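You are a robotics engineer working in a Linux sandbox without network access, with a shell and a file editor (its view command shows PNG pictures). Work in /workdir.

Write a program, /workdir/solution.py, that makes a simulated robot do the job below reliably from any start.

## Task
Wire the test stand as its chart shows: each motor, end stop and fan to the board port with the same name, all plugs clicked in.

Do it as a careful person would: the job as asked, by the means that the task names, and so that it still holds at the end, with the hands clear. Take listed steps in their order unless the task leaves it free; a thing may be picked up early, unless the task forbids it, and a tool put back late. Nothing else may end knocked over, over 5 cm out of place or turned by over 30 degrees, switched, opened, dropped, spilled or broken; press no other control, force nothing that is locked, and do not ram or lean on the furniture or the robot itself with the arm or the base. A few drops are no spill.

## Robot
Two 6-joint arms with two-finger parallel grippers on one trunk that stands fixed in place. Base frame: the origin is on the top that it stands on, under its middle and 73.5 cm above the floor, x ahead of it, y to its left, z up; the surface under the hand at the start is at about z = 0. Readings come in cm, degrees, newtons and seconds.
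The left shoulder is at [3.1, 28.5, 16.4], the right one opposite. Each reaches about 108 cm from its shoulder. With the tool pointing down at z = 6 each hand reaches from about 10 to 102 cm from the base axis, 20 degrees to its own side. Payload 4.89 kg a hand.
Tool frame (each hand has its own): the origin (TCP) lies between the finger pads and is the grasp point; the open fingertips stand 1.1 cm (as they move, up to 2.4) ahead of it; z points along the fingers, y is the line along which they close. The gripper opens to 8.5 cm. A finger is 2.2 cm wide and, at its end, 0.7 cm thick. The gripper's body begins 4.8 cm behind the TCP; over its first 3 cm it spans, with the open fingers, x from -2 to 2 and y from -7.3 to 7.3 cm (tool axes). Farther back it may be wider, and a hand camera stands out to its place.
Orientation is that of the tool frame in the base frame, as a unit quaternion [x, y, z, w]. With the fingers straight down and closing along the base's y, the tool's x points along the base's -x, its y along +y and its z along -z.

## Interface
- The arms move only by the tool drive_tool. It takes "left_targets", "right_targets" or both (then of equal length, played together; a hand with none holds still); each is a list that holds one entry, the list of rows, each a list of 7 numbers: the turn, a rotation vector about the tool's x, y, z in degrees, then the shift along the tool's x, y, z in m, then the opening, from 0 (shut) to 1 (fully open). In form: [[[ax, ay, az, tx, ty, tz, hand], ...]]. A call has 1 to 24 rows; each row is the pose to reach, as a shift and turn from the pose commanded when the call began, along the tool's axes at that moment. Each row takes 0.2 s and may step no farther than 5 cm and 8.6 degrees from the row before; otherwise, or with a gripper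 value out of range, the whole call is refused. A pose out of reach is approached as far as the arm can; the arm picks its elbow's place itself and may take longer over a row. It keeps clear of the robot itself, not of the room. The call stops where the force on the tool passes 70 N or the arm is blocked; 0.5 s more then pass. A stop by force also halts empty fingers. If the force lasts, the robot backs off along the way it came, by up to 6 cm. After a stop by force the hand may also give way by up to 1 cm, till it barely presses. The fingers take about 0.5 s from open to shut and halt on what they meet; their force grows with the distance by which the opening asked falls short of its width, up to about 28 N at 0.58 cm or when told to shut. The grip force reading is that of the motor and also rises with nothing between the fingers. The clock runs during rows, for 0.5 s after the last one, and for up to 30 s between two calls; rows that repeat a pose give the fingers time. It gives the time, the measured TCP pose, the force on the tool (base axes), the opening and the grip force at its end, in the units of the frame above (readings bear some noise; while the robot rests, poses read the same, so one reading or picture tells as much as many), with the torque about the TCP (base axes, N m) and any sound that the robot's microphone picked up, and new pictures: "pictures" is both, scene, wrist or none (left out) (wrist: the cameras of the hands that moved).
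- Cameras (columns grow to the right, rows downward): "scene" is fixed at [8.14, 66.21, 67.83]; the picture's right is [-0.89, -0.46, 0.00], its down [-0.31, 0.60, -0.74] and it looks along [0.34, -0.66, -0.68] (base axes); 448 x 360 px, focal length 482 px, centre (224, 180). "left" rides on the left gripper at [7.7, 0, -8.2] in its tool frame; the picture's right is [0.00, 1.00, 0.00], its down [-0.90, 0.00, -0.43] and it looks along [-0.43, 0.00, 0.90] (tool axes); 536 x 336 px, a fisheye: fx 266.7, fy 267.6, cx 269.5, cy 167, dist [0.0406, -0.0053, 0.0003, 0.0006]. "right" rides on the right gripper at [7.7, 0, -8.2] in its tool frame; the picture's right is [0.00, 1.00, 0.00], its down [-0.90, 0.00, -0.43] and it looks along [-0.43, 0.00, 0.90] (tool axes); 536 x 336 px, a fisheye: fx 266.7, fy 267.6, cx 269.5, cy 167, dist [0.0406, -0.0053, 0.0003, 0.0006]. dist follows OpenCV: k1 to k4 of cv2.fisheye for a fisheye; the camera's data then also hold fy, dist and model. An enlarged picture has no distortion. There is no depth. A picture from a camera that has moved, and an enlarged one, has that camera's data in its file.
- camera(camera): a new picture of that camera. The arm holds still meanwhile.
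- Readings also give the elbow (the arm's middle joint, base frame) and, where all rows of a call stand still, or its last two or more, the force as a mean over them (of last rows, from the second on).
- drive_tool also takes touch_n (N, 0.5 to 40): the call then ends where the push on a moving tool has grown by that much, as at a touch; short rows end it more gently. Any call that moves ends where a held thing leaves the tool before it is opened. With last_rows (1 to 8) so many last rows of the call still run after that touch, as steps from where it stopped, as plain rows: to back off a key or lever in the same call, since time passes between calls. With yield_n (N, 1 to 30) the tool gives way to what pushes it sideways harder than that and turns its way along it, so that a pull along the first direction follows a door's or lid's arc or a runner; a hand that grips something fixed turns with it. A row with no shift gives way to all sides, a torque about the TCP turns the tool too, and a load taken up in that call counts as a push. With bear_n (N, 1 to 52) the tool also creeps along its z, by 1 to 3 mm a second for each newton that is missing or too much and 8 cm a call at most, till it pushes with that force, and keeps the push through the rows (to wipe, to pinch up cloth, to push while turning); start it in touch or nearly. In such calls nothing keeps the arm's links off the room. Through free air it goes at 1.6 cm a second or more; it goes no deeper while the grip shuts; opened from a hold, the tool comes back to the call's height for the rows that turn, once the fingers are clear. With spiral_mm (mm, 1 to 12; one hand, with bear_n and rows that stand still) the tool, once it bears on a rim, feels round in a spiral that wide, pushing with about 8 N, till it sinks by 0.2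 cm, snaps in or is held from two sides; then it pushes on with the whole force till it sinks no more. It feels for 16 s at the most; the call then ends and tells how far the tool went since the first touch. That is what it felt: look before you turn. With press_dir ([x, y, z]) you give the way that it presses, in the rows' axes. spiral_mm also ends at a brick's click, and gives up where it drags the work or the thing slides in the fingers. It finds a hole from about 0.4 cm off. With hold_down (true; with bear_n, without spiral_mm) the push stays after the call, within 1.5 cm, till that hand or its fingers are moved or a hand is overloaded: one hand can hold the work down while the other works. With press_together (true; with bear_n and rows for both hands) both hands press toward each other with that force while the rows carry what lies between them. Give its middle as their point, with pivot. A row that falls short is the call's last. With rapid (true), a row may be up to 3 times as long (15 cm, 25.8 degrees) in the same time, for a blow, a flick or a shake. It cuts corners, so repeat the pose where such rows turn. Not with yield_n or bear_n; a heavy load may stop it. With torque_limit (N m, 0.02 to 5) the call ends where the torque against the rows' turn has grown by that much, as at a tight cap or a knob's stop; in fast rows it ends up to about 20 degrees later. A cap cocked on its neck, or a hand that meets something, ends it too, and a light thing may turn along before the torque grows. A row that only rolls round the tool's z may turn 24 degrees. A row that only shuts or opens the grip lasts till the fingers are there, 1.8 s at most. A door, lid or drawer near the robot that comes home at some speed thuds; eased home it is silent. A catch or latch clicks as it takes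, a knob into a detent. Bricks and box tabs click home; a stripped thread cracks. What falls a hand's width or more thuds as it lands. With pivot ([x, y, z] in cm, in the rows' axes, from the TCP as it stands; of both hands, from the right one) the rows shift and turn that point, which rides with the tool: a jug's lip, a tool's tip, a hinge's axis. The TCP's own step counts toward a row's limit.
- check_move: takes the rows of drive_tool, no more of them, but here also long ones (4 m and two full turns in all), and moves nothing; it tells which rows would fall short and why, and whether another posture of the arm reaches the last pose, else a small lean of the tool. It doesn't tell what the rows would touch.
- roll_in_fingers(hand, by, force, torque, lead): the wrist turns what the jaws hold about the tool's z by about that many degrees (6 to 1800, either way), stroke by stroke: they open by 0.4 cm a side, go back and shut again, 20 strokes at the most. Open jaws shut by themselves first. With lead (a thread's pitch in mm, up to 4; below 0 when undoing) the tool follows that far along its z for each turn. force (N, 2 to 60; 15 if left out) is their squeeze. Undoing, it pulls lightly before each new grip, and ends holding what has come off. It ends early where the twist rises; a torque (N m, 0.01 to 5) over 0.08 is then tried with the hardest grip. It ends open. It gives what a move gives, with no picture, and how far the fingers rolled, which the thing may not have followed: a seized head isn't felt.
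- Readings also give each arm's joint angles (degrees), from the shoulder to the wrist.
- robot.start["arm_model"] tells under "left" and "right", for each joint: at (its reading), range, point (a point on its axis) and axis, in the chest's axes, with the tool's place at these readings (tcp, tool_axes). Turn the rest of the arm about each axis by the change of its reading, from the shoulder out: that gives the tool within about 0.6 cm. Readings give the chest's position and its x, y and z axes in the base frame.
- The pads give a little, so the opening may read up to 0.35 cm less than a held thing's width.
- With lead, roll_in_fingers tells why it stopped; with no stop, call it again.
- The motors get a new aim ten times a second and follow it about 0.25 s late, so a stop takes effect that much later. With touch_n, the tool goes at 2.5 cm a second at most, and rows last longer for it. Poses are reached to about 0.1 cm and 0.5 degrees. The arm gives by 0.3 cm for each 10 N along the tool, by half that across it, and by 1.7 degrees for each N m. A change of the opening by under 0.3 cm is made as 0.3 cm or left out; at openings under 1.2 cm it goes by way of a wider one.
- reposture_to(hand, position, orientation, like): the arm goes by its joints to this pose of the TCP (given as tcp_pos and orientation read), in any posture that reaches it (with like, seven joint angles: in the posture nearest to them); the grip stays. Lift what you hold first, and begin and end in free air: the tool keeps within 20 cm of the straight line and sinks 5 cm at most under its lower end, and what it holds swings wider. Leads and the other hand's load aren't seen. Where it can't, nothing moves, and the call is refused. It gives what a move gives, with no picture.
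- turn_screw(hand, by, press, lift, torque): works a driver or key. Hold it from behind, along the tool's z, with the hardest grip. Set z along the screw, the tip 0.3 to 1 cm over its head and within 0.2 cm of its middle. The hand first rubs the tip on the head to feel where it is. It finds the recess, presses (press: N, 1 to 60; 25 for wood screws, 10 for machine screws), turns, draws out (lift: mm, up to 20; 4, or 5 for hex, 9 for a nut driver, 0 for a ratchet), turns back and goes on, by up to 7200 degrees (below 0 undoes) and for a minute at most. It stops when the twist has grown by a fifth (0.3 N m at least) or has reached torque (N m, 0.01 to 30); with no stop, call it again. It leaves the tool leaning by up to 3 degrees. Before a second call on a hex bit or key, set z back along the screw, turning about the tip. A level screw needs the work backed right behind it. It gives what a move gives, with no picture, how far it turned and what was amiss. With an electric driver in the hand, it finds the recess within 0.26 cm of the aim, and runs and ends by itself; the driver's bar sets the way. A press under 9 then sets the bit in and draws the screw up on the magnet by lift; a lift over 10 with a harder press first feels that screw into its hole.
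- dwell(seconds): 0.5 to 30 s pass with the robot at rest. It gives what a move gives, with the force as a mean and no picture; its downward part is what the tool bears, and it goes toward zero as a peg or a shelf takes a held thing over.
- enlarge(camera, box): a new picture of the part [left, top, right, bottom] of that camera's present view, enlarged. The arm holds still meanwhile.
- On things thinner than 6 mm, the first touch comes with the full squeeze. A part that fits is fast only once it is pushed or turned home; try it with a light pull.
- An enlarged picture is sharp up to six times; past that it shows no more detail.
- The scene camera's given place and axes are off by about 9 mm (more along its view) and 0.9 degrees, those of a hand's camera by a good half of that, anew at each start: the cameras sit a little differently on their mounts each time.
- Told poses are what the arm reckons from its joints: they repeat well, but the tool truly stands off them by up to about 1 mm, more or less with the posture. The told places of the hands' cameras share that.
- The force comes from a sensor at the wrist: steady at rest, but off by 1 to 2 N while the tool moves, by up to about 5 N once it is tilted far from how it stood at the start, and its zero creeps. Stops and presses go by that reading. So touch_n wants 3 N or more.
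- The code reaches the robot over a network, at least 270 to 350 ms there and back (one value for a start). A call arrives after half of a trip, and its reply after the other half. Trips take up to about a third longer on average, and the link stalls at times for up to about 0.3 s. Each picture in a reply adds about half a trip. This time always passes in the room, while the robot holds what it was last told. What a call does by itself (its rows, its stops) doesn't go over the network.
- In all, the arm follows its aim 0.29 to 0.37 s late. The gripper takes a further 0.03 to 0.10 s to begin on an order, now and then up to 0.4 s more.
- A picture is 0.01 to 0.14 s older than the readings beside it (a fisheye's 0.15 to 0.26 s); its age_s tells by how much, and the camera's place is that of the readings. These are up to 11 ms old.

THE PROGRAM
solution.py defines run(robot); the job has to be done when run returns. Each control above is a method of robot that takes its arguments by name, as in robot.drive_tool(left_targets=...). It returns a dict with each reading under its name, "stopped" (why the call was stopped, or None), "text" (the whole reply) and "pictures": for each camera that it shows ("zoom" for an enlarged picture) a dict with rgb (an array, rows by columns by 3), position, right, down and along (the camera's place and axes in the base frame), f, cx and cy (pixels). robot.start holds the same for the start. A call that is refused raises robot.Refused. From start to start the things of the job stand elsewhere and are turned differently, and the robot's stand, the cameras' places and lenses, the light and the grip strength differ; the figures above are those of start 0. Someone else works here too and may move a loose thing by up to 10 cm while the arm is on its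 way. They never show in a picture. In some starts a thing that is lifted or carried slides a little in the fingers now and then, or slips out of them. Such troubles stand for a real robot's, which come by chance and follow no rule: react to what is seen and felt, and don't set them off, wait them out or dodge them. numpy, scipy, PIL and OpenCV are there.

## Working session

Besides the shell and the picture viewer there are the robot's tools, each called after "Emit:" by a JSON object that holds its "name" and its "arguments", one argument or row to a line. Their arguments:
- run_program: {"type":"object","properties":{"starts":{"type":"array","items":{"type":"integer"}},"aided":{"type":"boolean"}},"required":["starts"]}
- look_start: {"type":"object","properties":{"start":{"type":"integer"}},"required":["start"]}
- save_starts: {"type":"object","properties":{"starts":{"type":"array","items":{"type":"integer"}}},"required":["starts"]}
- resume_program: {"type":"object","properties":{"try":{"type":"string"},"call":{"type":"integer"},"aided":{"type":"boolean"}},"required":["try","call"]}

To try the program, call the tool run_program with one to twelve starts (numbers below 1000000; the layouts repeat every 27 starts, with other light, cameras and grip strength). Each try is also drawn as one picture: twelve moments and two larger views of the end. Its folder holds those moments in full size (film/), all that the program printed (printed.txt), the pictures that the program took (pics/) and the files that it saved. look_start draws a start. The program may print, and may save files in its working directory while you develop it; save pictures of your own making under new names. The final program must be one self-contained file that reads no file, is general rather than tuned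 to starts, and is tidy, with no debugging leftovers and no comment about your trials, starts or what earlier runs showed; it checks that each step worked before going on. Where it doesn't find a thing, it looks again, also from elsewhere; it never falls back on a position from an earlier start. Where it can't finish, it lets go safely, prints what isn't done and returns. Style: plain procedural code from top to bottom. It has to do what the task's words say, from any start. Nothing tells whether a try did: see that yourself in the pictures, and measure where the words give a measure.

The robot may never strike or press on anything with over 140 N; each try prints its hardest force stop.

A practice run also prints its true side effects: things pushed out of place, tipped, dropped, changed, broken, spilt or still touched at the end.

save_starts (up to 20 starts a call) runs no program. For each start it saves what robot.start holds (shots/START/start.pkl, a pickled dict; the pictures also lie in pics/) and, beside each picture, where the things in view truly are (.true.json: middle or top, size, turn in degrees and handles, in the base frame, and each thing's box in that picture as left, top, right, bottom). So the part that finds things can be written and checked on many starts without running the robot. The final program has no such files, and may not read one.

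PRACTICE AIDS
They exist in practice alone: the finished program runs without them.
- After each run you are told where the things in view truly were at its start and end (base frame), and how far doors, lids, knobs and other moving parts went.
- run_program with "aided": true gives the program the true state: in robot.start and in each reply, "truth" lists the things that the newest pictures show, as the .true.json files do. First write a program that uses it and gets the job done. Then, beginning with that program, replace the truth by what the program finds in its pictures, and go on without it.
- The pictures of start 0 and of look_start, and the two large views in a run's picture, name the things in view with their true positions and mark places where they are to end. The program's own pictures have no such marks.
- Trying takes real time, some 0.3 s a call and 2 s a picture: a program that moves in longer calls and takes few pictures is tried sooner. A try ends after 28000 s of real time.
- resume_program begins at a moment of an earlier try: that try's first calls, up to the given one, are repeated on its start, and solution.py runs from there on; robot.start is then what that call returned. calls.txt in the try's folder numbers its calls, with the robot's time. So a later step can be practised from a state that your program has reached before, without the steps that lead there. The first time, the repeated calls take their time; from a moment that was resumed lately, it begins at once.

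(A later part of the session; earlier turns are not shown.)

```bash
cd /workdir/dev; cat p2.py p2b.py
```

```text
# ---------------------------------------------------------------- the top and what lies on it

def colour_maps(rgb, bare):
    """How black, red, yellow, white and unlike the top each pixel is; `bare` marks where the top may show."""
    logs = np.log(cv2.GaussianBlur(rgb.astype(np.float32), (0, 0), 0.7) + 6)
    tones = np.dstack([logs[..., :2].mean(2), logs[..., 0] - logs[..., 1], logs[..., 1] - logs[..., 2]])
    top = np.median(tones[bare], 0)
    for size, darker in ((8, 0.9), (3.5, 0.45), (1.6, 0.3)):
        off = tones - top
        weight = (bare & (off[..., 0] > -darker) & (abs(off[..., 1:]) < 0.2).all(2)).astype(np.float32)
        small = cv2.resize(np.dstack([off * weight[..., None], weight]), None, fx=0.125, fy=0.125, interpolation=cv2.INTER_AREA)
        small = cv2.GaussianBlur(small, (0, 0), size)
        top = top + cv2.resize(small[..., :3] / (small[..., 3:] + 0.02), tones.shape[1::-1])
    light, red, yellow = (tones - top).transpose(2, 0, 1)
    maps = {"red": ramp(red, 0.15, 0.75),
            "yellow": ramp(yellow, 0.15, 0.7) * ramp(red, 0.45, 0.2),
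            "black": ramp(light + 0.5 * np.minimum(red + yellow, 0), -0.45, -1.1) * ramp(light, -0.15, -0.4)
            * ramp(red, 0.35, 0.1) * ramp(yellow, 0.3, 0.1),
            "white": ramp(yellow + red, -0.08, -0.35) * ramp(light, -0.55, -0.2)}
    maps["thing"] = np.max(list(maps.values()), 0)
    return maps


def overhead(cams, low, high, pixel, hidden=lambda ground: False):
    """Pictures from one place, joined into a view straight down on the top between two corners."""
    place = cams[0]["place"]
    xs, ys = (np.arange(a, b, pixel) for a, b in zip(low, high))
    ground = np.stack(np.meshgrid(xs, ys, [0.0], indexing="ij"), -1)[:, :, 0]
    maps, unseen = {}, np.ones(ground.shape[:2], bool)
    for cam in cams:
        pixels = project(cam, ground)
        shown = in_picture(cam, pixels) & np.logical_not(hidden(ground))
        rgb = sample(cv2.GaussianBlur(cam["rgb"].astype(np.float32), (0, 0), 0.5), pixels)
        for name, values in colour_maps(rgb, shown & (ground[..., 0] < -1)).items():
            maps[name] = np.where(shown & unseen, values, maps.get(name, 0))
        unseen &= ~shown
    maps = {name: cv2.GaussianBlur(values.astype(np.float32), (0, 0), 0.07 / pixel)
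            for name, values in dict(maps, unseen=unseen).items()}
    return {"maps": maps, "ground": ground, "pixel": pixel, "place": place, "dist": None,
            "axes": np.array([[0, 1, 0], [1, 0, 0], [0, 0, -1.0]]),
            "focal": place[2] / pixel, "centre": (place[1::-1] - [ys[0], xs[0]]) / pixel}


def shows(view, name, points):
    return sample(view["maps"][name], project(view, points))


def lattice(xs, ys, zs):
    """Points indexed by height first."""
    return np.array([[[x, y, z] for x in xs for y in ys] for z in zs], float)


def placed(poses, points):
    """Points of a plug that lies flat at each (x, y, yaw)."""
    poses = np.atleast_2d(poses)
    origins = np.c_[poses[:, :2], np.full(len(poses), BODY[2])]
    turned = np.einsum("nij,...j->n...i", turn("z", poses[:, 2:]), points)
    return turned + origins.reshape(-1, *[1] * (points.ndim - 1), 3)


def plug_score(view, colour, poses):
    """How well a plug fits at each (x, y, yaw); about 1 at best."""
    half, length, tall = NOSE_WIDTH[colour] / 2, np.linspace(-0.8, 0.8, 5), (-0.45, 0.45)
    terms = ((colour, 0.40, lattice(length, (-0.55, 0, 0.55), tall)),
             (colour, 0.10, lattice((-0.88, 0.88), (-0.45, 0, 0.45), tall)),
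             (colour, -0.30, lattice(length, (-0.87, 0.87), tall)),
             (colour, -0.08, lattice((-1.2,), (-0.6, 0.6), tall)),
             (colour, -0.10, lattice((1.15,), (-0.2, 0, 0.2), (0.3, 0.55))),
             ("black", 0.10, lattice((-1.22,), (-0.25, 0, 0.25), (0.2,))),
             ("white", 0.30, lattice((1.2, 1.42, 1.65), (-0.18, 0, 0.18), (0.25,))),
             ("white", 0.10, lattice((1.2, 1.42, 1.65), (0.12 - half, half - 0.12), (0.25,))),
             ("white", -0.10, lattice((1.25, 1.6), (-half - 0.17, half + 0.17), (-0.2, 0.25))),
             ("white", -0.10, lattice((0.8, 2.0), (-0.2, 0, 0.2), (-0.2, 0.4))))
    return sum(weight * shows(view, name, placed(poses, points)).min(1).mean(1) for name, weight, points in terms)


def fit_plug(view, colour, pose, reach):
    def score(poses):
        return plug_score(view, colour, poses)

    pose, _ = grid_search(score, pose, [reach, reach, 20], [0.1, 0.1, 5])
    pose, quality = grid_search(score, pose, [0.09, 0.09, 6], [0.03, 0.03, 1.5])
    return np.array([*pose[:2], wrap(pose[2])]), quality


def find_plugs(view, colour):
    """Poses of the loose plugs of a colour."""
    every = max(int(0.25 / view["pixel"]), 1)
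    spots = view["ground"][::every, ::every] + BODY[2] * UP
    body, around, nose = (sample(cv2.GaussianBlur(view["maps"][name], (0, 0), size / view["pixel"]), project(view, spots))
                          for name, size in ((colour, 0.4), (colour, 1.5), ("white", 0.2)))
    spots = spots[(body > 0.5) & (around < 0.65) & (ndimage.maximum_filter(nose, 17) > 0.2) & (spots[..., 0] < -0.9)]
    poses = np.array([[*spot[:2], yaw] for spot in spots for yaw in range(-180, 180, 15)]).reshape(-1, 3)
    scores = plug_score(view, colour, poses) if len(poses) else np.zeros(0)
    plugs = []
    while len(poses) and scores.max() > 0.35:
        pose, quality = fit_plug(view, colour, poses[scores.argmax()], 0.3)
        if quality > 0.45 and all(np.linalg.norm(pose[:2] - other[:2]) > 1.25 for other in plugs):
            plugs.append(pose)
        scores[np.linalg.norm(poses[:, :2] - poses[scores.argmax(), :2], axis=1) < 0.9] = 0
    return plugs


def cord_start(view, pose, height=BODY[2]):
    """Where a plug's cord appears to begin on the top, and the plug's heading there."""
    ends = placed(pose, np.array([[COLLAR_END, 0, height - BODY[2]], [0, 0, height - BODY[2]]]))[0] - view["place"]
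    start, middle = view["place"] + ends * (CORD_RADIUS - view["place"][2]) / ends[:, 2:]
    return np.array([*start[:2], np.arctan2(*(middle - start)[1::-1])])


def trace_cord(view, colour, start, ends):
    """Follows a cord for its length. Gives (cost, path) to each of the ends, and last to anywhere."""
    step, bends = 0.5, np.radians([0, -5, 5, -11, 11, -19, 19, -32, 32])
    maps = view["maps"]
    credit = np.max([0.8 * ramp(maps[colour], 0.05, 0.4) + 0.2 * maps[colour], 0.6 * maps["unseen"], 0.6 * maps["thing"]], 0)
    paths = np.array([[[*start[:2], CORD_RADIUS]]] * len(bends))
    angles, costs = start[2] + np.pi + bends, bends ** 2
    best = [(np.inf, None)] * (len(ends) + 1)
    for count in range(1, int((CORD_LENGTH + 4) / step)):
        parent = np.repeat(np.arange(len(paths)), len(bends))
        angles = (angles[:, None] + bends).ravel()
        points = paths[parent, -1] + step * np.c_[np.cos(angles), np.sin(angles), 0 * angles]
        costs = (costs[:, None] + 2.5 * bends ** 2).ravel() + 1 - sample(credit, project(view, points)) * (points[:, 0] < 0.5)
        order = np.argsort(costs)
        cells = np.round(np.c_[points[order, :2] / 0.2, angles[order] / 0.12]) @ [1e8, 1e4, 1]
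        keep = order[np.sort(np.unique(cells, return_index=True)[1])[:900]]
        paths, angles, costs = np.concatenate([paths[parent[keep]], points[keep, None]], 1), angles[keep], costs[keep]
        misfit = 0.4 * (count * step - CORD_LENGTH) ** 2
        for k, end in enumerate(ends):
            total = costs + misfit + 6 * ((paths[:, -1, :2] - end[:2]) ** 2).sum(1) + 12 * (1 - np.cos(angles - end[2]))
            if total.min() < best[k][0]:
                best[k] = (total.min(), paths[total.argmin()])
        if count == int(CORD_LENGTH / step):
            best[-1] = (costs[0], paths[0])
    return best


def occupied(view, port):
    """Whether the back of a plug stands out over the top before a port; None if that isn't in view."""
    back = lattice([-1.9], port + np.array([-0.4, 0, 0.4]), (2.6, 2.9))
    return None if shows(view, "unseen", back).max() > 0.1 else bool(shows(view, dict(PORTS)[port], back).mean() > 0.25)


def bow(port):
    """The curve in which a lead lies between a port and its mate."""
    angles = np.linspace(0, np.pi, 65)
    ys = (port + MATE[port]) / 2 + (port - MATE[port]) / 2 * np.cos(angles)
    return np.c_[-1.5 - (BOW_DEPTH - 1.5) * np.sin(angles), ys, np.full(len(ys), CORD_RADIUS)]


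def cord_end(path):
    """The pose of a plug that would sit at the start of a cord's path."""
    way = unit(path[0, :2] - path[3, :2])
    return np.array([*(path[0, :2] - COLLAR_END * way), np.degrees(np.arctan2(way[1], way[0]))])


def find_leads(view, plugged):
    """The leads in view, each with its colour, the path of its cord, and its two ends in the path's order.

    An end has the port that it is in, or the pose of its loose plug, and whether that was seen or only guessed.
    """
    leads = []
    for colour in COLOURS:
        ports = [y for y, kind in PORTS if kind == colour and y in plugged]
        loose = [pose for pose in find_plugs(view, colour)
                 if all(pose[0] < -3 or abs(pose[1] - cord_start(view, (-1, y, 0), PORT_Z)[1]) > 1.0 for y in ports)]
        ends = [{"port": y, "pose": None, "seen": True} for y in ports] + [{"port": None, "pose": pose, "seen": True} for pose in loose]
        starts = [cord_start(view, (-BODY[0], y, 0), PORT_Z) for y in ports] + [cord_start(view, pose) for pose in loose]
        traces = [trace_cord(view, colour, start, starts) for start in starts]
        free, pairs = set(range(len(ends))), []
        for i, j in itertools.permutations(free, 2):
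            first, second = (MATE.get(ends[k]["port"]) for k in (i, j))
            if first in plugged and first == ends[j]["port"]:
                pairs.append((traces[i][j][0] - 1e6, i, j))
            elif first not in plugged and second not in plugged and None in (first, second):
                pairs.append((traces[i][j][0], i, j))
        for cost, i, j in sorted(pairs):
            if cost < 30 and {i, j} <= free:
                free -= {i, j}
                path = traces[i][j][1] if traces[i][j][0] < 40 else bow(ends[i]["port"])
                leads.append({"colour": colour, "path": path, "ends": (ends[i], ends[j])})
        for i in free:
            path = traces[i][-1][1]
            leads.append({"colour": colour, "path": path, "ends": (ends[i], {"port": None, "pose": cord_end(path[::-1]), "seen": False})})
    return leads


# ---------------------------------------------------------------- the plug in the hand

def edge_maps(cam):
    """How strongly each pixel is a level edge, an upright edge, and the far edge of something white."""
    logs = np.log(cv2.GaussianBlur(cam["rgb"].astype(np.float32), (0, 0), 1.2) + 12)
    down = cv2.GaussianBlur(cv2.Sobel(logs, cv2.CV_32F, 0, 1) / 8, (0, 1), 4)
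    right = cv2.GaussianBlur(cv2.Sobel(logs, cv2.CV_32F, 1, 0) / 8, (1, 0), 0, sigmaY=3)
    return [s / (s + 0.03) for s in (np.linalg.norm(down, axis=2), np.linalg.norm(right, axis=2), np.maximum(-down[..., 2], 0))]


def held_score(cam, maps, colour, poses):
    """How well the edges of a plug, seen from behind and above, fit at each (x, y, z, pitch)."""
    level, upright, white = maps
    half, pitches = NOSE_WIDTH[colour] / 2, turn("y", poses[:, 3:]).transpose(0, 2, 1)

    def pixels(xs, ys, zs):
        return project(cam, poses[:, None, :3] + lattice(xs, ys, zs).reshape(-1, 3) @ pitches)

    front, tip = pixels([0.965], (-0.55, -0.25, 0, 0.25, 0.55), [0.6]), pixels([NOSE_END], (0.12 - half, 0, half - 0.12), [0.28])
    body = ((level, 1.0, pixels([-0.935], (-0.56, -0.5, 0.5, 0.56), [-0.6])),
            (level, 0.8, pixels([-0.99], (-0.5, -0.25, 0, 0.25, 0.5), [0.6])),
            (level, 1.2, front),
            (level, 0.5, pixels([COLLAR_END], (-0.27, 0.27), [-0.4])),
            (level, 0.5, pixels([-1.0], (-0.2, 0, 0.2), [0.49])),
            (upright, 0.6, pixels([-1.25], (-0.4, 0.4), (-0.15, 0, 0.15))),
            (upright, 0.8, pixels((-0.7, -0.3, 0.1, 0.5), (-0.7, 0.7), [0.55])))
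    nose = ((white, 1.0, tip), (upright, 0.6, pixels((1.55, 1.7), (-half, half), [0.28])))
    body, nose = (sum(weight * sample(image, points).mean(1) for image, weight, points in terms) for terms in (body, nose))
    shown = ramp(tip[..., 1].mean(1) - front[..., 1].mean(1), 2, 6)
    return (body + shown * nose + (1 - shown) * 0.17 * body) / 7


def fit_held(cam, colour, centre):
    """The (x, y, z, pitch) of the plug between the fingers, and how well it fits.

    The picture tells little along the line of sight, so the plug's x is kept near the one given.
    """
    maps = edge_maps(cam)
    ways = np.array([[0, 0, 1, 0], [0, 1, 0, 0], [0, 0, 0, 1], [*unit(centre - cam["place"]), 0]])

    def score(steps):
        offsets = steps @ ways
        return held_score(cam, maps, colour, offsets + [*centre, 0]) - 0.015 * np.log1p((offsets / [0.1, 0.4, 0.5, 20]) ** 2).sum(1)

    step, _ = grid_search(score, [0, 0, 6, 0], [1.1, 0.36, 30, 0], [0.035, 0.03, 2, 1])
    step, _ = grid_search(score, step, [0.06, 0.03, 4, 0.6], [0.02, 0.015, 1, 0.075])
    pose = step @ ways + [*centre, 0]
    return pose, held_score(cam, maps, colour, pose[None])[0]


def fit_port(cam, colour, port):
    """The middle of a port's light rim, and how well it shows."""
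    blue = np.log(cv2.GaussianBlur(cam["rgb"][..., 2].astype(np.float32), (0, 0), 1.0) + 12)
    points, _, outward = face_outlines([(port, PORT_Z, RIM_WIDTH[colour], RIM_HEIGHT)], 7)

    def score(steps):
        rim, inner, outer = (sample(blue, project(cam, steps[:, None] + points + d * outward)) for d in (0, -0.08, 0.08))
        return np.tanh(np.maximum(rim - np.maximum(inner, outer), 0) / 0.4).mean(1)

    step, _ = grid_search(score, [0, 0, 0], [0, 0.5, 0.5], [1, 0.02, 0.02])
    step, quality = grid_search(score, step, [0, 0.02, 0.02], [1, 0.005, 0.005])
    return step + [0, port, PORT_Z], quality
```

```bash
cd /workdir/dev; cat p3.py dbg.py
```

```text
# ---------------------------------------------------------------- the hands

def new_hand(robot, name):
    hand = {"robot": robot, "name": name, "side": SIDE[name], "reading": robot.start,
            "origin": np.zeros(3), "axes": np.eye(3), "mount": np.zeros(6), "opening": FULL_OPENING,
            "parked": False}
    hand["aim"] = tool_pose(hand)
    hand["camera"] = seen_from(camera(robot.start["pictures"][name]), *hand["aim"])
    return hand


def read(hand, name):
    return hand["reading"][f"{hand['name']}_{name}"]


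def tool_pose(hand):
    """Place and axes of the tool in the stand's frame."""
    axes = Rotation.from_quat(read(hand, "orientation")).as_matrix()
    return (read(hand, "tcp_pos") - hand["origin"]) @ hand["axes"], hand["axes"].T @ axes


def force(hand):
    return read(hand, "ft_force") @ hand["axes"]


def set_frame(hand, stand):
    hand["origin"], hand["axes"] = stand[:3], turn("z", stand[3])
    hand["aim"] = tool_pose(hand)


def move(hand, *stops, opening=None, pace=4.5, **options):
    """Drives the tool through (place, axes) stops, `pace` cm to a row. False if it was stopped or fell short."""
    hand["opening"] = hand["opening"] if opening is None else opening
    poses = [hand["aim"]]
    for place, axes in stops:
        start, start_axes = poses[-1]
        swing = Rotation.from_matrix(start_axes.T @ axes).as_rotvec()
        count = int(max(np.linalg.norm(place - start) / pace, np.degrees(np.linalg.norm(swing)) / min(8, 3 * pace))) + 1
        poses += [(start + t * (place - start), start_axes @ spin(t * swing)) for t in np.arange(1, count + 1) / count]
    poses = poses[1:] + poses[-1:]
    while poses:
        start, start_axes = hand["aim"]
        swings = Rotation.from_matrix([start_axes.T @ axes for _, axes in poses[:24]]).as_rotvec(degrees=True)
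        count = int(np.argmax(np.r_[np.linalg.norm(swings, axis=1) > 90, True]))
        rows = [[*swing, *((place - start) @ start_axes / 100), hand["opening"] / FULL_OPENING]
                for swing, (place, _) in zip(swings[:count], poses)]
        hand["reading"] = hand["robot"].drive_tool(**{hand["name"] + "_targets": [np.array(rows).tolist()]}, **options)
        hand["aim"], poses = poses[count - 1], poses[count:]
        short = np.linalg.norm(tool_pose(hand)[0] - hand["aim"][0]) - np.linalg.norm(force(hand)) / 15
        if hand["reading"]["stopped"] or short > (3.0 if poses else 0.6):
            hand["aim"] = tool_pose(hand)
            return False
    return True


def shift(hand, step, **options):
    place, axes = hand["aim"]
    return move(hand, (place + step, axes), **options)


def trim(hand, place, axes):
    """Takes out what is left between a pose in free air and the one measured."""
    for _ in range(3):
        now, now_axes = hand["aim"] = tool_pose(hand)
        if np.linalg.norm(now - place) < 0.035 and abs(now_axes - axes).max() < 0.008:
            break
        move(hand, (place, axes), pace=1.0)
    hand["aim"] = place, axes


def viewpoint(point, distance, axes):
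    """The tool's pose from which its camera looks at a point."""
    return point - axes @ (CAMERA_PLACE + distance * CAMERA_AXIS), axes


def enlarged(hand, column, row, size):
    box = [int(v) for v in (column - size / 2, row - size / 2, column + size / 2, row + size / 2)]
    return camera(hand["robot"].enlarge(camera=hand["name"], box=box)["pictures"]["zoom"])


def look(hand, column, row, size):
    """An enlarged picture, with the calibrated camera in the stand's frame."""
    return seen_from(remount(enlarged(hand, column, row, size), hand["mount"]), hand["origin"], hand["axes"])


def look_at(hand, point, size):
    place, axes = tool_pose(hand)
    column, row = project(hand["camera"], (point - place) @ axes)
    height, width = hand["camera"]["rgb"].shape[:2]
    return look(hand, np.clip(column, size / 2, width - size / 2), np.clip(row, size / 2, height - size / 2), size)


def rise(hand, height):
    place, axes = hand["aim"]
    return np.array([*place[:2], max(place[2], height)]), axes


def swung(hand, degrees):
    """A high pose with the arm swung outwards about its base."""
    side = hand["side"]
    base = np.array([*hand["robot"].start["arm_model"][hand["name"]]["point"][0][:2], 45.0])
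    place = base + turn("z", side * degrees) @ [36, -13 * side, 0]
    return (place - hand["origin"]) @ hand["axes"], hand["axes"].T @ tool_axes(side * degrees)


def park(hand):
    if not hand["parked"]:
        move(hand, rise(hand, 30), *[swung(hand, degrees) for degrees in range(0, 161, 20)], opening=FULL_OPENING)
        hand["parked"] = True


def unpark(hand):
    if hand["parked"]:
        move(hand, *[swung(hand, degrees) for degrees in range(140, -1, -20)])
        hand["parked"] = False


def in_reach(hand, *stops):
    start, start_axes = hand["aim"]
    rows = [[*Rotation.from_matrix(start_axes.T @ axes).as_rotvec(degrees=True), *((place - start) @ start_axes / 100), 0.3]
            for place, axes in stops]
    return "every row is in reach" in hand["robot"].check_move(**{hand["name"] + "_targets": [np.array(rows).tolist()]})["text"]


# ---------------------------------------------------------------- getting to know the stand

def find_stand(hand):
    """Rough pose of the stand in the base frame, or None."""
    for x, lean in ((35, -5), (31, 5), (40, -5)):
        cams = []
        for y in (14, -14):
            move(hand, rise(hand, 38), (np.array([x, y * hand["side"], 38.0]), tool_axes(0, lean)))
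            cams.append(camera(hand["robot"].camera(camera=hand["name"])["pictures"][hand["name"]]))
        stand = locate_stand(cams)
        if stand is not None:
            return stand
    return None


def measure_stand(hand, stand):
    """Looks at the labels from several sides to learn where the stand and the hand's camera truly are."""
    side = -hand["side"]
    for further in (0, 3, -2):
        cams = []
        for y, yaw, lean, roll in ((14, 0, 30, 0), (8, -40, 22, 0), (16, 0, 2, -24), (23, 40, 22, 0), (14, 10, 12, 20)):
            move(hand, viewpoint(np.array([0, y * side, 4.0]), 24 + further, tool_axes(yaw * side, lean, roll * side)))
            cams.append(enlarged(hand, 269, 130, 200))
        found, mount, agreeing = calibrate(cams, stand)
        if agreeing > 0.8:
            hand["mount"] = mount
            set_frame(hand, found)
            return True
    return False


# ================= DEBUG
import pickle, time, traceback
np.set_printoptions(suppress=True, precision=2, linewidth=200)
COUNT = [0]
LOG = open('log.txt', 'w')
import builtins
def print(*a, **k): builtins.print(*a, file=LOG, flush=True, **k)
def keep(cam, name, **more):
    COUNT[0] += 1
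    pickle.dump(dict(more, cam=cam), open(f'{COUNT[0]:03d}_{name}.pkl', 'wb'))
    cv2.imwrite(f'{COUNT[0]:03d}_{name}.jpg', cam['rgb'][:, :, ::-1])
def picture_of(cams, view):
    im = np.zeros(view['ground'].shape, np.uint8)
    for cam in cams[::-1]:
        px = project(cam, view['ground']); m = in_picture(cam, px)
        im[m] = sample(cam['rgb'], px)[m]
    return im[:, :, ::-1].copy()
def draw_plug(im, view, p, c=(0, 255, 0)):
    cv2.polylines(im, [project(view, placed(p, np.array([[-1, -.7, .6], [1, -.7, .6], [1.9, 0, .3], [1, .7, .6], [-1, .7, .6]]))[0]).round().astype(np.int32)], True, c)
_overhead = overhead
def overhead(cams, low, high, pixel):
    view = _overhead(cams, low, high, pixel); view['dbg'] = (cams, low, high, pixel)
    return view
LAST = {}
def I(v): return str(np.round(v).astype(int)).replace('[ ', '[').replace('  ', ' ').replace('  ', ' ')
def px(p): return tuple(project(LAST['view'], np.array([*p[:2], 0.2])).round().astype(int).tolist())
def redraw(): cv2.imwrite(LAST['name'], LAST['im'])
_survey = survey
def survey(hand, plugged, *a, **k):
    view, leads = _survey(hand, plugged, *a, **k)
    COUNT[0] += 1
    im = picture_of(view['dbg'][0], view)
    for l in leads:
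        for p in project(view, l['path'])[::2]: cv2.circle(im, tuple(p.round().astype(int)), 1, (255, 255, 0), -1)
        for e in l['ends']:
            if e['port'] is None: draw_plug(im, view, e['pose'], (0, 255, 0) if e['seen'] else (255, 0, 255))
    LAST.update(view=view, im=im, name=f'{COUNT[0]:03d}_survey.jpg'); redraw()
    pickle.dump({'args': view['dbg'], 'plugged': set(plugged), 'origin': hand['origin'], 'axes': hand['axes'], 'name': hand['name']}, open(f'{COUNT[0]:03d}_survey.pkl', 'wb'))
    print(f'#{COUNT[0]} t={hand["reading"]["clock"]:.0f}', ' | '.join(f"{l['colour'][0]} " + ' '.join(I(e['pose']) + '?' * (not e['seen']) if e['port'] is None else str(e['port']) for e in l['ends']) for l in leads if l['path'][:, 1].mean() * hand['side'] < 6 and any(e['port'] is None for e in l['ends'])))
    return view, leads
_look_closely = look_closely
def look_closely(hand, colour, pose):
    r = _look_closely(hand, colour, pose)
    if r is not None:
        COUNT[0] += 1
        im = picture_of(r[0]['dbg'][0], r[0]); draw_plug(im, r[0], r[1])
        cv2.imwrite(f'{COUNT[0]:03d}_close.jpg', im)
        pickle.dump({'args': r[0]['dbg'], 'colour': colour, 'pose': pose}, open(f'{COUNT[0]:03d}_close.pkl', 'wb'))
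    else: print('   gone')
    return r
_calibrate = calibrate
def calibrate(cams, stand):
    r = _calibrate(cams, stand); print('calibrate', stand, r[0], r[1][:3], np.degrees(r[1][3:]), round(r[2], 2)); return r
_move = move
PUSH = []
def move(hand, *a, **k):
    r = _move(hand, *a, **k)
    if not r: print('   stop:', str(hand['reading']['stopped'])[:90], tool_pose(hand)[0], force(hand), read(hand, 'gripper_width'))
    if hand['reading'].get('heard') and not PUSH: print('   heard', hand['reading']['heard'])
    if PUSH: PUSH.append(f"{nose_depth(hand, PUSH[0]):.2f}:{-force(hand)[0]:.0f}" + ('!' + hand['reading']['heard'] if hand['reading'].get('heard') else ''))
    return r
_push_home = push_home
def push_home(hand, grip, *a):
    PUSH.append(grip); r = _push_home(hand, grip, *a); print('   push', *PUSH[1:], force(hand)); PUSH.clear(); return r
_pinch = pinch
def pinch(hand, pose, opening):
    w = _pinch(hand, pose, opening); print('   pinch', w, f'z{tool_pose(hand)[0][2]:.2f}'); return w
_insert = insert
def insert(hand, colour, grip, port):
    keep(look(hand, 269, 235, 120), 'hand', colour=colour, grip=grip, y=port, tool=tool_pose(hand))
    r = _insert(hand, colour, grip, port)
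    keep(look(hand, 269, 235, 120), 'in', colour=colour, grip=grip, y=port, tool=tool_pose(hand), ok=r)
    return r
_plug_in = plug_in
def plug_in(hand, colour, pose, port):
    cv2.arrowedLine(LAST['im'], px(pose), px((-2, port)), (255, 255, 255), 2, tipLength=0.05); redraw()
    print('  PLUG', colour, I(pose), port); r = _plug_in(hand, colour, pose, port)
    if not r: print('   FAILED')
    return r
_drag = drag
def drag(hand, start, end):
    cv2.arrowedLine(LAST['im'], px(start[0]), px(end[0]), (255, 0, 0), 2, tipLength=0.1); redraw()
    print('  DRAG', I([*start[0][:2], wrap(heading(start[1]) + 180)]), I([*end[0][:2], wrap(heading(end[1]) + 180)])); r = _drag(hand, start, end)
    if not r: print('   FAILED')
    return r
_choices = choices
def choices(hand, ends, job, *a):
    r = _choices(hand, ends, job, *a); print('   job', job, *[f"{w[0]:.1f}:{I(w[1]['pose'][:2])}>{w[2]}" for w in r]); return r
_run = run
def run(robot):
    try: _run(robot)
    except Exception: print(traceback.format_exc()); raise
```

```bash
cd /workdir/dev; cat p4.py
```

```text
# ---------------------------------------------------------------- picking up

def survey(hand, plugged, aside):
    """A view of the side of the top that this hand serves, and the leads in it."""
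    axes = tool_axes(0, -8)
    place = np.array([-17.5, -(14 + aside) * hand["side"], 46])
    move(hand, rise(hand, 14), (place - axes @ CAMERA_PLACE, axes), opening=FULL_OPENING)
    cams = [look(hand, column, 108, 216) for column in (174, 364)]
    view = overhead(cams, (-40, place[1] - 38), (2, place[1] + 38), 0.08)
    return view, find_leads(view, plugged)


def look_closely(hand, colour, pose):
    """A close view of a plug and its pose there, or None if it has gone."""
    axes = tool_axes(np.clip(pose[2], -45, 45), -5)
    move(hand, (np.array([max(pose[0], -22), pose[1], 25]) - axes @ CAMERA_PLACE, axes))
    view = overhead([look_at(hand, np.array([*pose[:2], 0]), 130)], pose[:2] - 7, pose[:2] + 7, 0.04)
    pose, quality = fit_plug(view, colour, pose, 0.8)
    return (view, pose) if quality > 0.45 else None


def pinch_pose(point, yaw, lean, clearance):
    """The tool's pose with the fingertips over a point and their lowest corner so far above the top."""
    axes = tool_axes(yaw, lean)
    tip = np.array([*point[:2], clearance + FINGER_WIDTH / 2 * abs(np.sin(np.radians(lean)))])
    return tip - FINGERTIP * axes[:, 2], axes


def plug_pinch(pose, clearance=0.14):
    return pinch_pose(placed(pose, np.array([-0.35, 0, 0]))[0], pose[2], LEAN, clearance)


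def raised(pose, height):
    return pose[0] + height * UP, pose[1]


def clears_stand(pose):
    """Whether the fingers, the knuckles and the camera keep off the stand."""
    corners = [[x, y, z] for xs, half, z in (((-1.1, 1.1), 2.1, FINGERTIP), ((-1.5, 1.5), 4.0, -1.5), ((-2, 2), 6.5, -4.8), ((4, 10), 3, -6.7))
               for x in xs for y in (-half, half)]
    points = pose[0] + np.array(corners) @ pose[1].T
    return bool(((points[:, 0] < -0.7) | (points[:, 2] > 11)).all())


def can_pinch(hand, *poses):
    return all(map(clears_stand, poses)) and in_reach(hand, raised(poses[0], 12), *poses, raised(poses[-1], 12))


def pinch(hand, pose, opening):
    """Comes down on a pose and shuts the fingers. Gives the width held, or 0 if something was in the way."""
    if not move(hand, rise(hand, 14), raised(pose, 12), raised(pose, 3.5), opening=opening):
        return 0.0
    trim(hand, *raised(pose, 3.5))
    if not move(hand, pose, touch_n=4) and hand["aim"][0][2] > pose[0][2] + 0.15:
        return 0.0
    move(hand, opening=0)
    return read(hand, "gripper_width")


def let_go(hand):
    move(hand, opening=max(min(read(hand, "gripper_width"), 1.8), 0.8) + 1.0)
    shift(hand, np.array([-0.2, 0, 3]), pace=1.0)
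    move(hand, rise(hand, 14))


def take_plug(hand, view, pose):
    """Gives the width held and the plug's pose in the tool's frame."""
    beside = placed(pose, lattice(np.arange(-1.6, 1.0, 0.15), (-1.4, -1.2, -1.0, 1.0, 1.2, 1.4), (-0.4,)))
    width = pinch(hand, plug_pinch(pose, 0.42 if shows(view, "thing", beside).max() > 0.75 else 0.14), 2.6)
    place, axes = tool_pose(hand)
    centre = (np.array([*pose[:2], BODY[2]]) - place) @ axes
    return width, (centre * [1, 0, 1], tool_axes(0, LEAN).T)


# ---------------------------------------------------------------- plugging in

def holding(grip, centre, yaw=0.0):
    """The tool's pose that puts the held plug level at a place and heading."""
    axes = turn("z", yaw) @ grip[1].T
    return np.array(centre) - axes @ grip[0], axes


def nose_depth(hand, grip):
    place, axes = tool_pose(hand)
    return (place + axes @ grip[0])[0] + NOSE_END


def push_home(hand, grip):
    """Pushes the held plug on in short steps. Gives whether it clicked, and eases off."""
    clicked = False
    for _ in range(14):
        shift(hand, np.array([0.25, 0, 0]), pace=0.5)
        clicked = "snap" in hand["reading"].get("heard", "")
        depth, push = nose_depth(hand, grip), -force(hand)[0]
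        if clicked or push > (32 if depth > 0.1 else 14) or depth > 1.3:
            break
    shift(hand, np.array([force(hand)[0] / STIFFNESS, 0, 0]))
    return clicked


def insert(hand, colour, grip, port):
    """From just before a port, plugs the held plug in. Gives whether it clicked."""
    trim(hand, *holding(grip, [-NOSE_END - 1.3, port, PORT_Z]))
    before = holding(grip, [-NOSE_END - 0.2, port, PORT_Z])
    move(hand, before, pace=0.5, touch_n=4)
    trim(hand, *before)
    return push_home(hand, grip)


def plug_in(hand, colour, pose, port):
    """Takes a loose plug to a port. Gives whether it clicked in; if not, it is laid down again."""
    close = look_closely(hand, colour, pose)
    if close is None:
        return False
    width, grip = take_plug(hand, *close)
    clicked = False
    if abs(width - 2 * BODY[1]) < 0.08:
        taken = hand["aim"]
        way = [raised(taken, 4), holding(grip, [min(pose[0], -9), port, 4.6]), holding(grip, [-5, port, 4.2]),
               holding(grip, [-NOSE_END - 1.3, port, PORT_Z])]
        if move(hand, *way, touch_n=8):
            clicked = insert(hand, colour, grip, port)
            if not clicked:
                move(hand, *way[:0:-1], touch_n=30)
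        if not clicked and read(hand, "gripper_width") > 0.2:
            move(hand, way[0], touch_n=8)
            move(hand, raised(taken, 0.1), touch_n=4)
    let_go(hand)
    return clicked


# ---------------------------------------------------------------- making room

def in_bows(points, ports, margin):
    """Whether points lie in or near the bows that the leads of these ports make."""
    inside = np.zeros(points.shape[:-1], bool)
    for y in ports:
        middle, half = (y + MATE[y]) / 2, abs(y - MATE[y]) / 2
        inside |= np.hypot(points[..., 0] / (BOW_DEPTH + margin), (points[..., 1] - middle) / (half + margin)) < 1
    return inside


def plug_points(ends, xs=(-1, 0, 1, 1.7), ys=(-0.55, 0.55)):
    poses = [end["pose"] for end in ends if end["port"] is None and end["seen"]]
    return placed(np.array(poses).reshape(-1, 3), lattice(xs, ys, (0,))).reshape(-1, 3)[:, :2] if poses else np.zeros((0, 2))


def loose_ends(leads):
    """Each loose plug with its cord's path from there, the lead's other end, and the other cords and plugs."""
    ends = []
    for lead in leads:
        others = [other for other in leads if other is not lead]
        cords = np.vstack([np.full((1, 2), 99.0)] + [other["path"][:, :2] for other in others])
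        plugs = np.vstack([np.full((1, 2), 99.0)] + [plug_points(other["ends"]) for other in others])
        for way in (1, -1):
            end, partner = lead["ends"][::way]
            if end["port"] is None:
                ends.append(dict(end, colour=lead["colour"], path=lead["path"][::way, :2], partner=partner, cords=cords, plugs=plugs))
    return ends


def hemmed_in(end):
    """Whether a cord crosses a loose plug, or another plug lies where the fingers must go."""
    def within(points, half_length, half_width):
        return (abs((points - end["pose"][:2]) @ turn("z", end["pose"][2])[:2, :2]) < [half_length, half_width]).all(1).any()

    return (within(np.vstack([end["cords"], end["path"][10:]]), 2.0, 0.9)
            or within(np.vstack([end["plugs"], plug_points([end["partner"]])]), 1.9, 2.1))


def natural_port(end, job):
    """Of a job's two ports, the one that this plug reaches without putting a loop in its cord."""
    x, y = (end["path"] - end["path"][0]).T
    return (min if x[:-1] @ y[1:] < y[:-1] @ x[1:] else max)(job, MATE[job])


def landing_risk(partner, port, bows):
    """How badly a loose plug will come to lie when the other one of its lead is taken to a port."""
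    bend = np.array([-18, port + 3 * np.sign(MATE[port] - port)])
    landing = bend + 17 * unit(partner - bend)
    return in_bows(landing, bows, 2.0) + ramp(landing[..., 0], -6, -3.5)


def near_robot(hand, points):
    """How much the camera, behind plugs at these points, would crowd the robot's trunk or its arms' feet."""
    robot = hand["robot"]
    cameras = hand["origin"][:2] + (points - [10, 0]) @ hand["axes"][:2, :2].T
    feet = [(robot.start["arm_model"][name]["point"][0][:2], 13) for name in SIDE] + [((0, 0), 9)]
    return sum(ramp(np.linalg.norm(cameras - place, axis=-1), radius + 1, radius - 1) for place, radius in feet)


def plan_drag(hand, view, end, bows, coming, job, failures):
    """Where to pinch a plug's cord, and where to take it so that the plug lies free.

    `bows` are there and `coming` will be; `job` is this lead's own if it is next. Gives two poses of the tool, or None.
    """
    path, pose, partner = end["path"], end["pose"], end["partner"]
    moves = np.array([[x, y, twist] for x in np.arange(-22.5, 9.1, 1.5) for y in np.arange(-10.5, 10.6, 1.5) for twist in (0, -25, 25, -50, 50)])
    steps, twists = moves[:, :2], turn("z", moves[:, 2:])[:, :2, :2]
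    length = np.linalg.norm(steps, axis=1)
    cords, plugs = cKDTree(end["cords"]), cKDTree(end["plugs"])
    shares = np.linspace(0.1, 1, 8)[:, None, None]

    def crowding(points):
        return ramp(cords.query(points)[0], 3.0, 1.5) + ramp(plugs.query(points)[0], 3.5, 2.0)

    def place_cost(points):
        return (12 * in_bows(points, bows + coming, 3.5) + 12 * (points[:, 0] > -6) + 5 * crowding(points) + 12 * near_robot(hand, points)
                + 12 * (abs(points[:, 1]) > 35) + 12 * (points[:, 0] < -27) + (3 * ramp(points[:, 0], -23, -18) if coming else 0))

    plans = []
    for k in range(4, 35, 2):
        grip, ahead = path[k], unit(path[k - 2] - path[k + 2])
        yaw = np.degrees(np.arctan2(ahead[1], ahead[0]))
        fingers = placed(np.array([*grip, yaw]), lattice(np.arange(-1.4, 1.5, 0.2), (-1.8, -1.4, -1.0, -0.7, 0.7, 1.0, 1.4, 1.8), (-0.4,)))
        plug = grip + steps + twists @ (pose[:2] - grip)
        cost = (place_cost(plug) + 8 * shows(view, "thing", fingers).max() + 8 * shows(view, "unseen", fingers).max()
                + 6 * ramp(shows(view, end["colour"], np.c_[path[k - 2:k + 3], np.full(5, CORD_RADIUS)]).mean(), 0.5, 0.2)
                + 8 * in_bows(grip, bows, 1.0) + 0.12 * length + 20 * (length < 2.5) + 0.08 * k
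                + 6 * ramp(abs(wrap(pose[2] + moves[:, 2])), 30, 150) + 0.0015 * k * abs(moves[:, 2])
                + 0.012 * (k - 4) * np.linalg.norm(steps - length[:, None] * unit(grip - pose[:2]), axis=1)
                + 0.4 * length * (cords.query(grip + shares * steps)[0] < 1.3).mean(0)
                + 0.8 * length * (plugs.query(grip + shares * steps)[0] < 1.8).mean(0)
                + 0.3 * length * (plugs.query(pose[:2] + shares * (plug - pose[:2]))[0] < 1.2).mean(0)
                + 4 * sum(np.linalg.norm(grip - spot) < 1.5 for spot in failures))
        if partner["port"] is None:
            other = grip + steps + twists @ (partner["pose"][:2] - grip)
            cost += 0.6 * place_cost(other)
            if job:
                port = natural_port(end, job)
                cost += 8 * np.minimum(landing_risk(other, port, bows), landing_risk(plug, MATE[port], bows))
        else:
            cost += 10 * np.maximum(np.linalg.norm(grip + steps - [-3, partner["port"]], axis=1) - (CORD_LENGTH - k / 2 - 6), 0)
        plans += [(cost[i], grip, yaw, moves[i], np.array([*plug[i], wrap(pose[2] + moves[i, 2])])) for i in np.argsort(cost)[:3]]
    for _, grip, yaw, step, plug in sorted(plans, key=lambda plan: plan[0])[:20]:
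        for facing in sorted((wrap(yaw), wrap(yaw + 180)), key=abs):
            poses = pinch_pose(grip, facing, 0, 0.04), pinch_pose(grip + step[:2], facing + step[2], 0, 0.15)
            if can_pinch(hand, *poses):
                return poses
    return None


def drag(hand, start, end):
    """Pinches a cord and draws it over the top. Gives whether it got there."""
    held = abs(pinch(hand, start, 2.2) - 2 * CORD_RADIUS) < 0.16
    arrived = held and move(hand, raised(start, 0.8), raised(end, 0.8), touch_n=5)
    if arrived:
        move(hand, end, touch_n=4)
    let_go(hand)
    return arrived


# ---------------------------------------------------------------- the job

def trouble(hand, end, bows, failures):
    """What speaks against taking a plug where it lies; 0 if nothing does."""
    pose = end["pose"]
    return (4 * (not end["seen"]) + 2 * hemmed_in(end) + 1.5 * in_bows(pose[:2], bows, 1.5)
            + 0.6 * sum(np.linalg.norm(pose[:2] - spot) < 1.5 for spot in failures)
            + 8 * (not can_pinch(hand, plug_pinch(pose))))


def choices(hand, ends, job, plugged, bows, failures):
    """The ways to go on with a job, best first: its trouble, the plug, its port, and the plug to blame."""
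    side, colour = np.sign(job), dict(PORTS)[job]
    begun = [y for y in (job, MATE[job]) if y in plugged]
    if begun:
        return [(trouble(hand, end, bows, failures), end, MATE[begun[0]], end) for end in ends if end["partner"]["port"] == begun[0]]
    needed = sum(kind == colour and y * side > 0 and y not in plugged for y, kind in PORTS)
    ends = sorted([end for end in ends if end["colour"] == colour and end["partner"]["port"] is None],
                  key=lambda end: -side * end["path"][:, 1].mean())[:needed]
    ways = []
    for end in ends:
        other = next((other for other in ends if other["pose"] is end["partner"]["pose"]), end)
        port = natural_port(end, job)
        own = trouble(hand, end, bows, failures) + 1.5 * landing_risk(other["pose"][:2], port, bows)
        others = 1.5 * in_bows(other["pose"][:2], bows, 1.5) + 1.2 * (not other["seen"])
        stray = 0.25 * abs(side * end["path"][:, 1].mean() - 4.5) if needed > 2 else 0
        ways.append((own + others + stray, own + others, end, port, end if own >= others or not other["seen"] else other))
    return [way[1:] for way in sorted(ways, key=lambda way: way[0])]


def wire(hand, job, plugged):
    """Wires one board port to its bracket, making room where that is needed. Gives whether it is done."""
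    failures, cleared = [], 0
    for attempt in range(24):
        if {job, MATE[job]} <= plugged:
            return True
        view, leads = survey(hand, plugged, (0, 0, 0, 5, -5)[attempt % 5])
        ends = loose_ends(leads)
        bows = [y for y in BOARD_Y if {y, MATE[y]} <= plugged]
        ways = choices(hand, ends, job, plugged, bows, failures)
        if not ways:
            continue
        risk, end, port, culprit = ways[0]
        in_the_way = [other for other in ends if other["seen"] and other["cords"] is not end["cords"]
                      and in_bows(other["pose"][:2], [job], 2.0) and not in_bows(other["pose"][:2], bows, 0.0)]
        plan = None
        if in_the_way and cleared < 5 and MATE[port] not in plugged:
            cleared += 1
            later = [y for y in BOARD_Y if y * job > 0]
            plan = plan_drag(hand, view, min(in_the_way, key=lambda other: other["pose"][0]), bows, later, None, failures)
        elif risk > 1 + 0.15 * attempt:
            plan = plan_drag(hand, view, culprit, bows, [], job, failures)
        if plan:
            drag(hand, *plan)
            failures.append(plan[0][0][:2])
        elif risk < 4 and plug_in(hand, end["colour"], end["pose"], port):
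            plugged.add(port)
        else:
            failures.append(end["pose"][:2])
    return {job, MATE[job]} <= plugged


def run(robot):
    hands = [new_hand(robot, name) for name in SIDE]
    plugged, stand = set(), None
    for hand, idle in (hands[::-1], hands):
        park(idle)
        unpark(hand)
        stand = find_stand(hand) if stand is None else stand
        set_frame(hand, stand)
        measure_stand(hand, stand)
        for job in sorted([y for y in BOARD_Y if y * hand["side"] < 0], key=abs):
            wire(hand, job, plugged)
    move(hand, rise(hand, 30))
    print("missing", [y for y, _ in PORTS if y not in plugged])
```

View /workdir/start0/pics/000_scene.png

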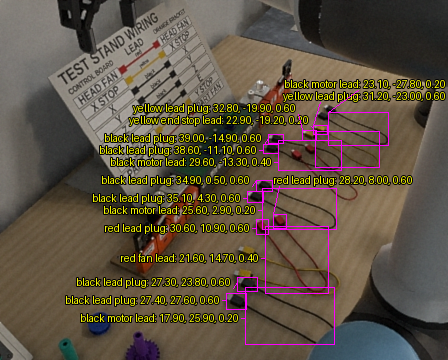

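```bash
cd /workdir; ls; ls runs | tail -30; cat dev/surv.py dev/lg.py dev/t8.py dev/t12.py dev/t13.py; ls runs/015_start0 | head -30; ls shots
```

```text
__pycache__
dev
pics
runs
shots
solution.py
start0
v
009_start11
009_start12
009_start17
009_start2
009_start21
009_start22
009_start23
009_start3
009_start5
009_start7
009_start9
010_start0
010_start17
010_start2
010_start5
011_start0
011_start17
011_start5
012_start0
013_start0
014_start17
014_start2
014_start5
014_start9
015_start0
015_start17
015_start2
015_start22
015_start5
015_start9
import sys,glob,cv2,numpy as np
d=sys.argv[1]; idx=eval(sys.argv[2]); cols=int(sys.argv[3]) if len(sys.argv)>3 else 3; sc=float(sys.argv[4]) if len(sys.argv)>4 else 0.7
fs=sorted(glob.glob(f'/workdir/runs/{d}/*_survey.jpg'))
fs=fs[idx] if isinstance(idx,slice) else [f for f in fs if int(f.split('/')[-1][:3]) in idx]
ims=[]
for f in fs:
    i=cv2.imread(f)[50:,150:-150]
    g=np.percentile(i[100:400],70); i=(255*((i/g*0.62).clip(0,1))).astype(np.uint8)
    i=cv2.resize(i,None,fx=sc,fy=sc,interpolation=cv2.INTER_AREA); cv2.putText(i,f.split('/')[-2].split('start')[1]+':'+f.split('/')[-1][:3],(3,14),0,0.5,(255,255,255),2); ims.append(i)
H=min(i.shape[0] for i in ims);W=min(i.shape[1] for i in ims);ims=[i[:H,:W] for i in ims]
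while len(ims)%cols: ims.append(ims[0]*0)
cv2.imwrite('/workdir/v/a.png',np.vstack([np.hstack(ims[k:k+cols]) for k in range(0,len(ims),cols)]))
import sys,re
d=sys.argv[1]; lo=int(sys.argv[2]) if len(sys.argv)>2 else 0; hi=int(sys.argv[3]) if len(sys.argv)>3 else 9999
full=len(sys.argv)>4
t=open(f'/workdir/runs/{d}/log.txt').read()
for blk in re.split(r'\n(?=#|calibrate|missing|Traceback)',t):
    m=re.match(r'#(\d+)',blk)
    if not m:
        if lo==0: print(blk[:400].strip())
        continue
    n=int(m.group(1))
    if not lo<=n<=hi: continue
    out=[f'#{n}']
    ls=blk.split('\n')
    if full: out=[ls[0]]
    for l in ls[1:]:
        l=l.strip()
        if l.startswith('job'):
            if full or 'FAILED' in blk: out.append(l[4:])
        elif l.startswith('PLUG'): out.append('P'+l[5]+l[l.index(' ',5):])
        elif l.startswith('DRAG'): out.append('D'+l[4:])
        elif l.startswith('stop'):
            k='touch' if 'force on the tool changed' in l else 'short' if 'None' in l else l[5:60]
            v=re.findall(r'\[([^\]]*)\]',l)
            if 'FAILED' in blk or full: out.append(k+'@'+','.join(f'{float(x):.1f}' for x in v[-2].split()))
        elif l.startswith('pinch'): out.append('w'+l.split()[1])
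        elif l.startswith('push'):
            p=l.split('[')[0].split()[1:]
            out.append(' '.join(p[-2:-1]) if 'snap' in l and not full else ' '.join(p))
        elif l=='FAILED': out.append('XX')
        else: out.append(l)
    print(' '.join(out))
# offline: planner on saved surveys with a fake robot
import pickle,sys,time,glob
exec(''.join(open(f'/workdir/dev/p{k}.py').read() for k in (1,2,3,4)))
np.set_printoptions(suppress=True,precision=1,linewidth=170)
class R:
    start=pickle.load(open('/workdir/shots/5/start.pkl','rb'))
    def check_move(self,**k): return {'text':'every row is in reach'}
for f in sys.argv[1:]:
    d=pickle.load(open(f,'rb')); t=time.time()
    view=overhead(*d['args']); leads=find_leads(view,d['plugged']); t1=time.time()
    hand=new_hand(R(),'right'); set_frame(hand,np.array([43.45,-2,0,0.]))
    ends=loose_ends(leads); plugged=d['plugged']; bows=[y for y in BOARD_Y if {y,MATE[y]}<=plugged]
    job=[y for y in (1.6,4.8,8.0,11.2) if y not in bows][0]
    for w in choices(hand,ends,job,plugged,bows,[]): print(round(w[0],2),w[1]['pose'],w[2])
    for e in ends:
        if e['pose'][1]>0:
            t2=time.time(); p=plan_drag(hand,view,e,bows,[1.6,4.8,8.0,11.2],None,[])
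            print(e['colour'],e['pose'],hemmed_in(e),p[0][0],p[1][0],round(time.time()-t2,1))
    print(t1-t)
import pickle,glob,sys,time
exec(open('p1.py').read()+open('p2.py').read()+open('p2b.py').read())
np.set_printoptions(suppress=True,precision=2,linewidth=170)
S=[]
for f in sorted(glob.glob('../runs/015_start*/*_hand.pkl')):
    d=pickle.load(open(f,'rb')); n=int(f.split('/')[-1][:3]); ok=pickle.load(open(f.replace(f'{n:03d}_hand',f'{n+1:03d}_in'),'rb'))['ok']
    place,axes=d['tool']; c=place+axes@d['grip'][0]+[.06,0,0]
    S.append((f,d,c,ok))
t=time.time()
P=[fit_held(d['cam'],d['colour'],c) for f,d,c,ok in S]; print(len(S),(time.time()-t)/len(S))
if len(sys.argv)>1:
    M=[edge_maps(d['cam']) for f,d,c,ok in S]
    for it in range(3):
        for k in D:
            v0=D[k]; r=[]
            for dv in np.arange(-.15,.151,.01):
                D[k]=v0+dv; r.append(sum(held_score(d['cam'],m,d['colour'],p[0][None])[0] for (f,d,c,ok),m,p in zip(S,M,P) if ok))
            D[k]=round(v0+np.arange(-.15,.151,.01)[np.argmax(r)],3) if k!='bw' or it<0 else v0
        P=[fit_held(d['cam'],d['colour'],c) for f,d,c,ok in S]
        print(D,np.median([p[0]-[*c,0] for (f,d,c,ok),p in zip(S,P) if ok],0),np.mean([p[1] for p in P]))
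else:
  for (f,d,c,ok),(p,q) in zip(S,P):
    s,sq=fit_port(d['cam'],d['colour'],d['y'])
    print(f.split('start')[1][:-9],d['colour'][0],'ok' if ok else 'XX',p-[*c,0],round(q,2),s[1:]-[d['y'],3],round(sq,2))
import pickle,sys,time
exec(open('p1.py').read()+open('p2.py').read())
np.set_printoptions(suppress=True,precision=1,linewidth=170)
ims=[]
for a in sys.argv[1:]:
    s,n=a.split(':'); d=pickle.load(open(f'../runs/015_start{s}/{int(n):03d}_survey.pkl','rb'))
    view=overhead(*d['args']); m=view['maps']
    im=np.dstack([m['black']+m['white'],m['black']+m['yellow'],m['black']+m['yellow']+m['red']])
    im=(im.clip(0,1)*255).astype(np.uint8)
    for l in find_leads(view,d['plugged']):
        for p in project(view,l['path'])[::2]: cv2.circle(im,tuple(p.round().astype(int)),1,(0,200,0),-1)
    ims.append(im[130:,200:-200])
cv2.imwrite('../v/a.png',np.hstack(ims))
001_survey.jpg
001_survey.pkl
002_survey.jpg
002_survey.pkl
003_survey.jpg
003_survey.pkl
004_close.jpg
004_close.pkl
005_hand.jpg
005_hand.pkl
006_in.jpg
006_in.pkl
007_survey.jpg
007_survey.pkl
008_close.jpg
008_close.pkl
009_hand.jpg
009_hand.pkl
010_in.jpg
010_in.pkl
011_survey.jpg
011_survey.pkl
012_survey.jpg
012_survey.pkl
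013_close.jpg
013_close.pkl
014_hand.jpg
014_hand.pkl
015_in.jpg
015_in.pkl
0
1
10
11
12
13
14
15
16
17
18
19
2
20
21
22
23
24
25
26
3
4
5
6
7
8
9
```

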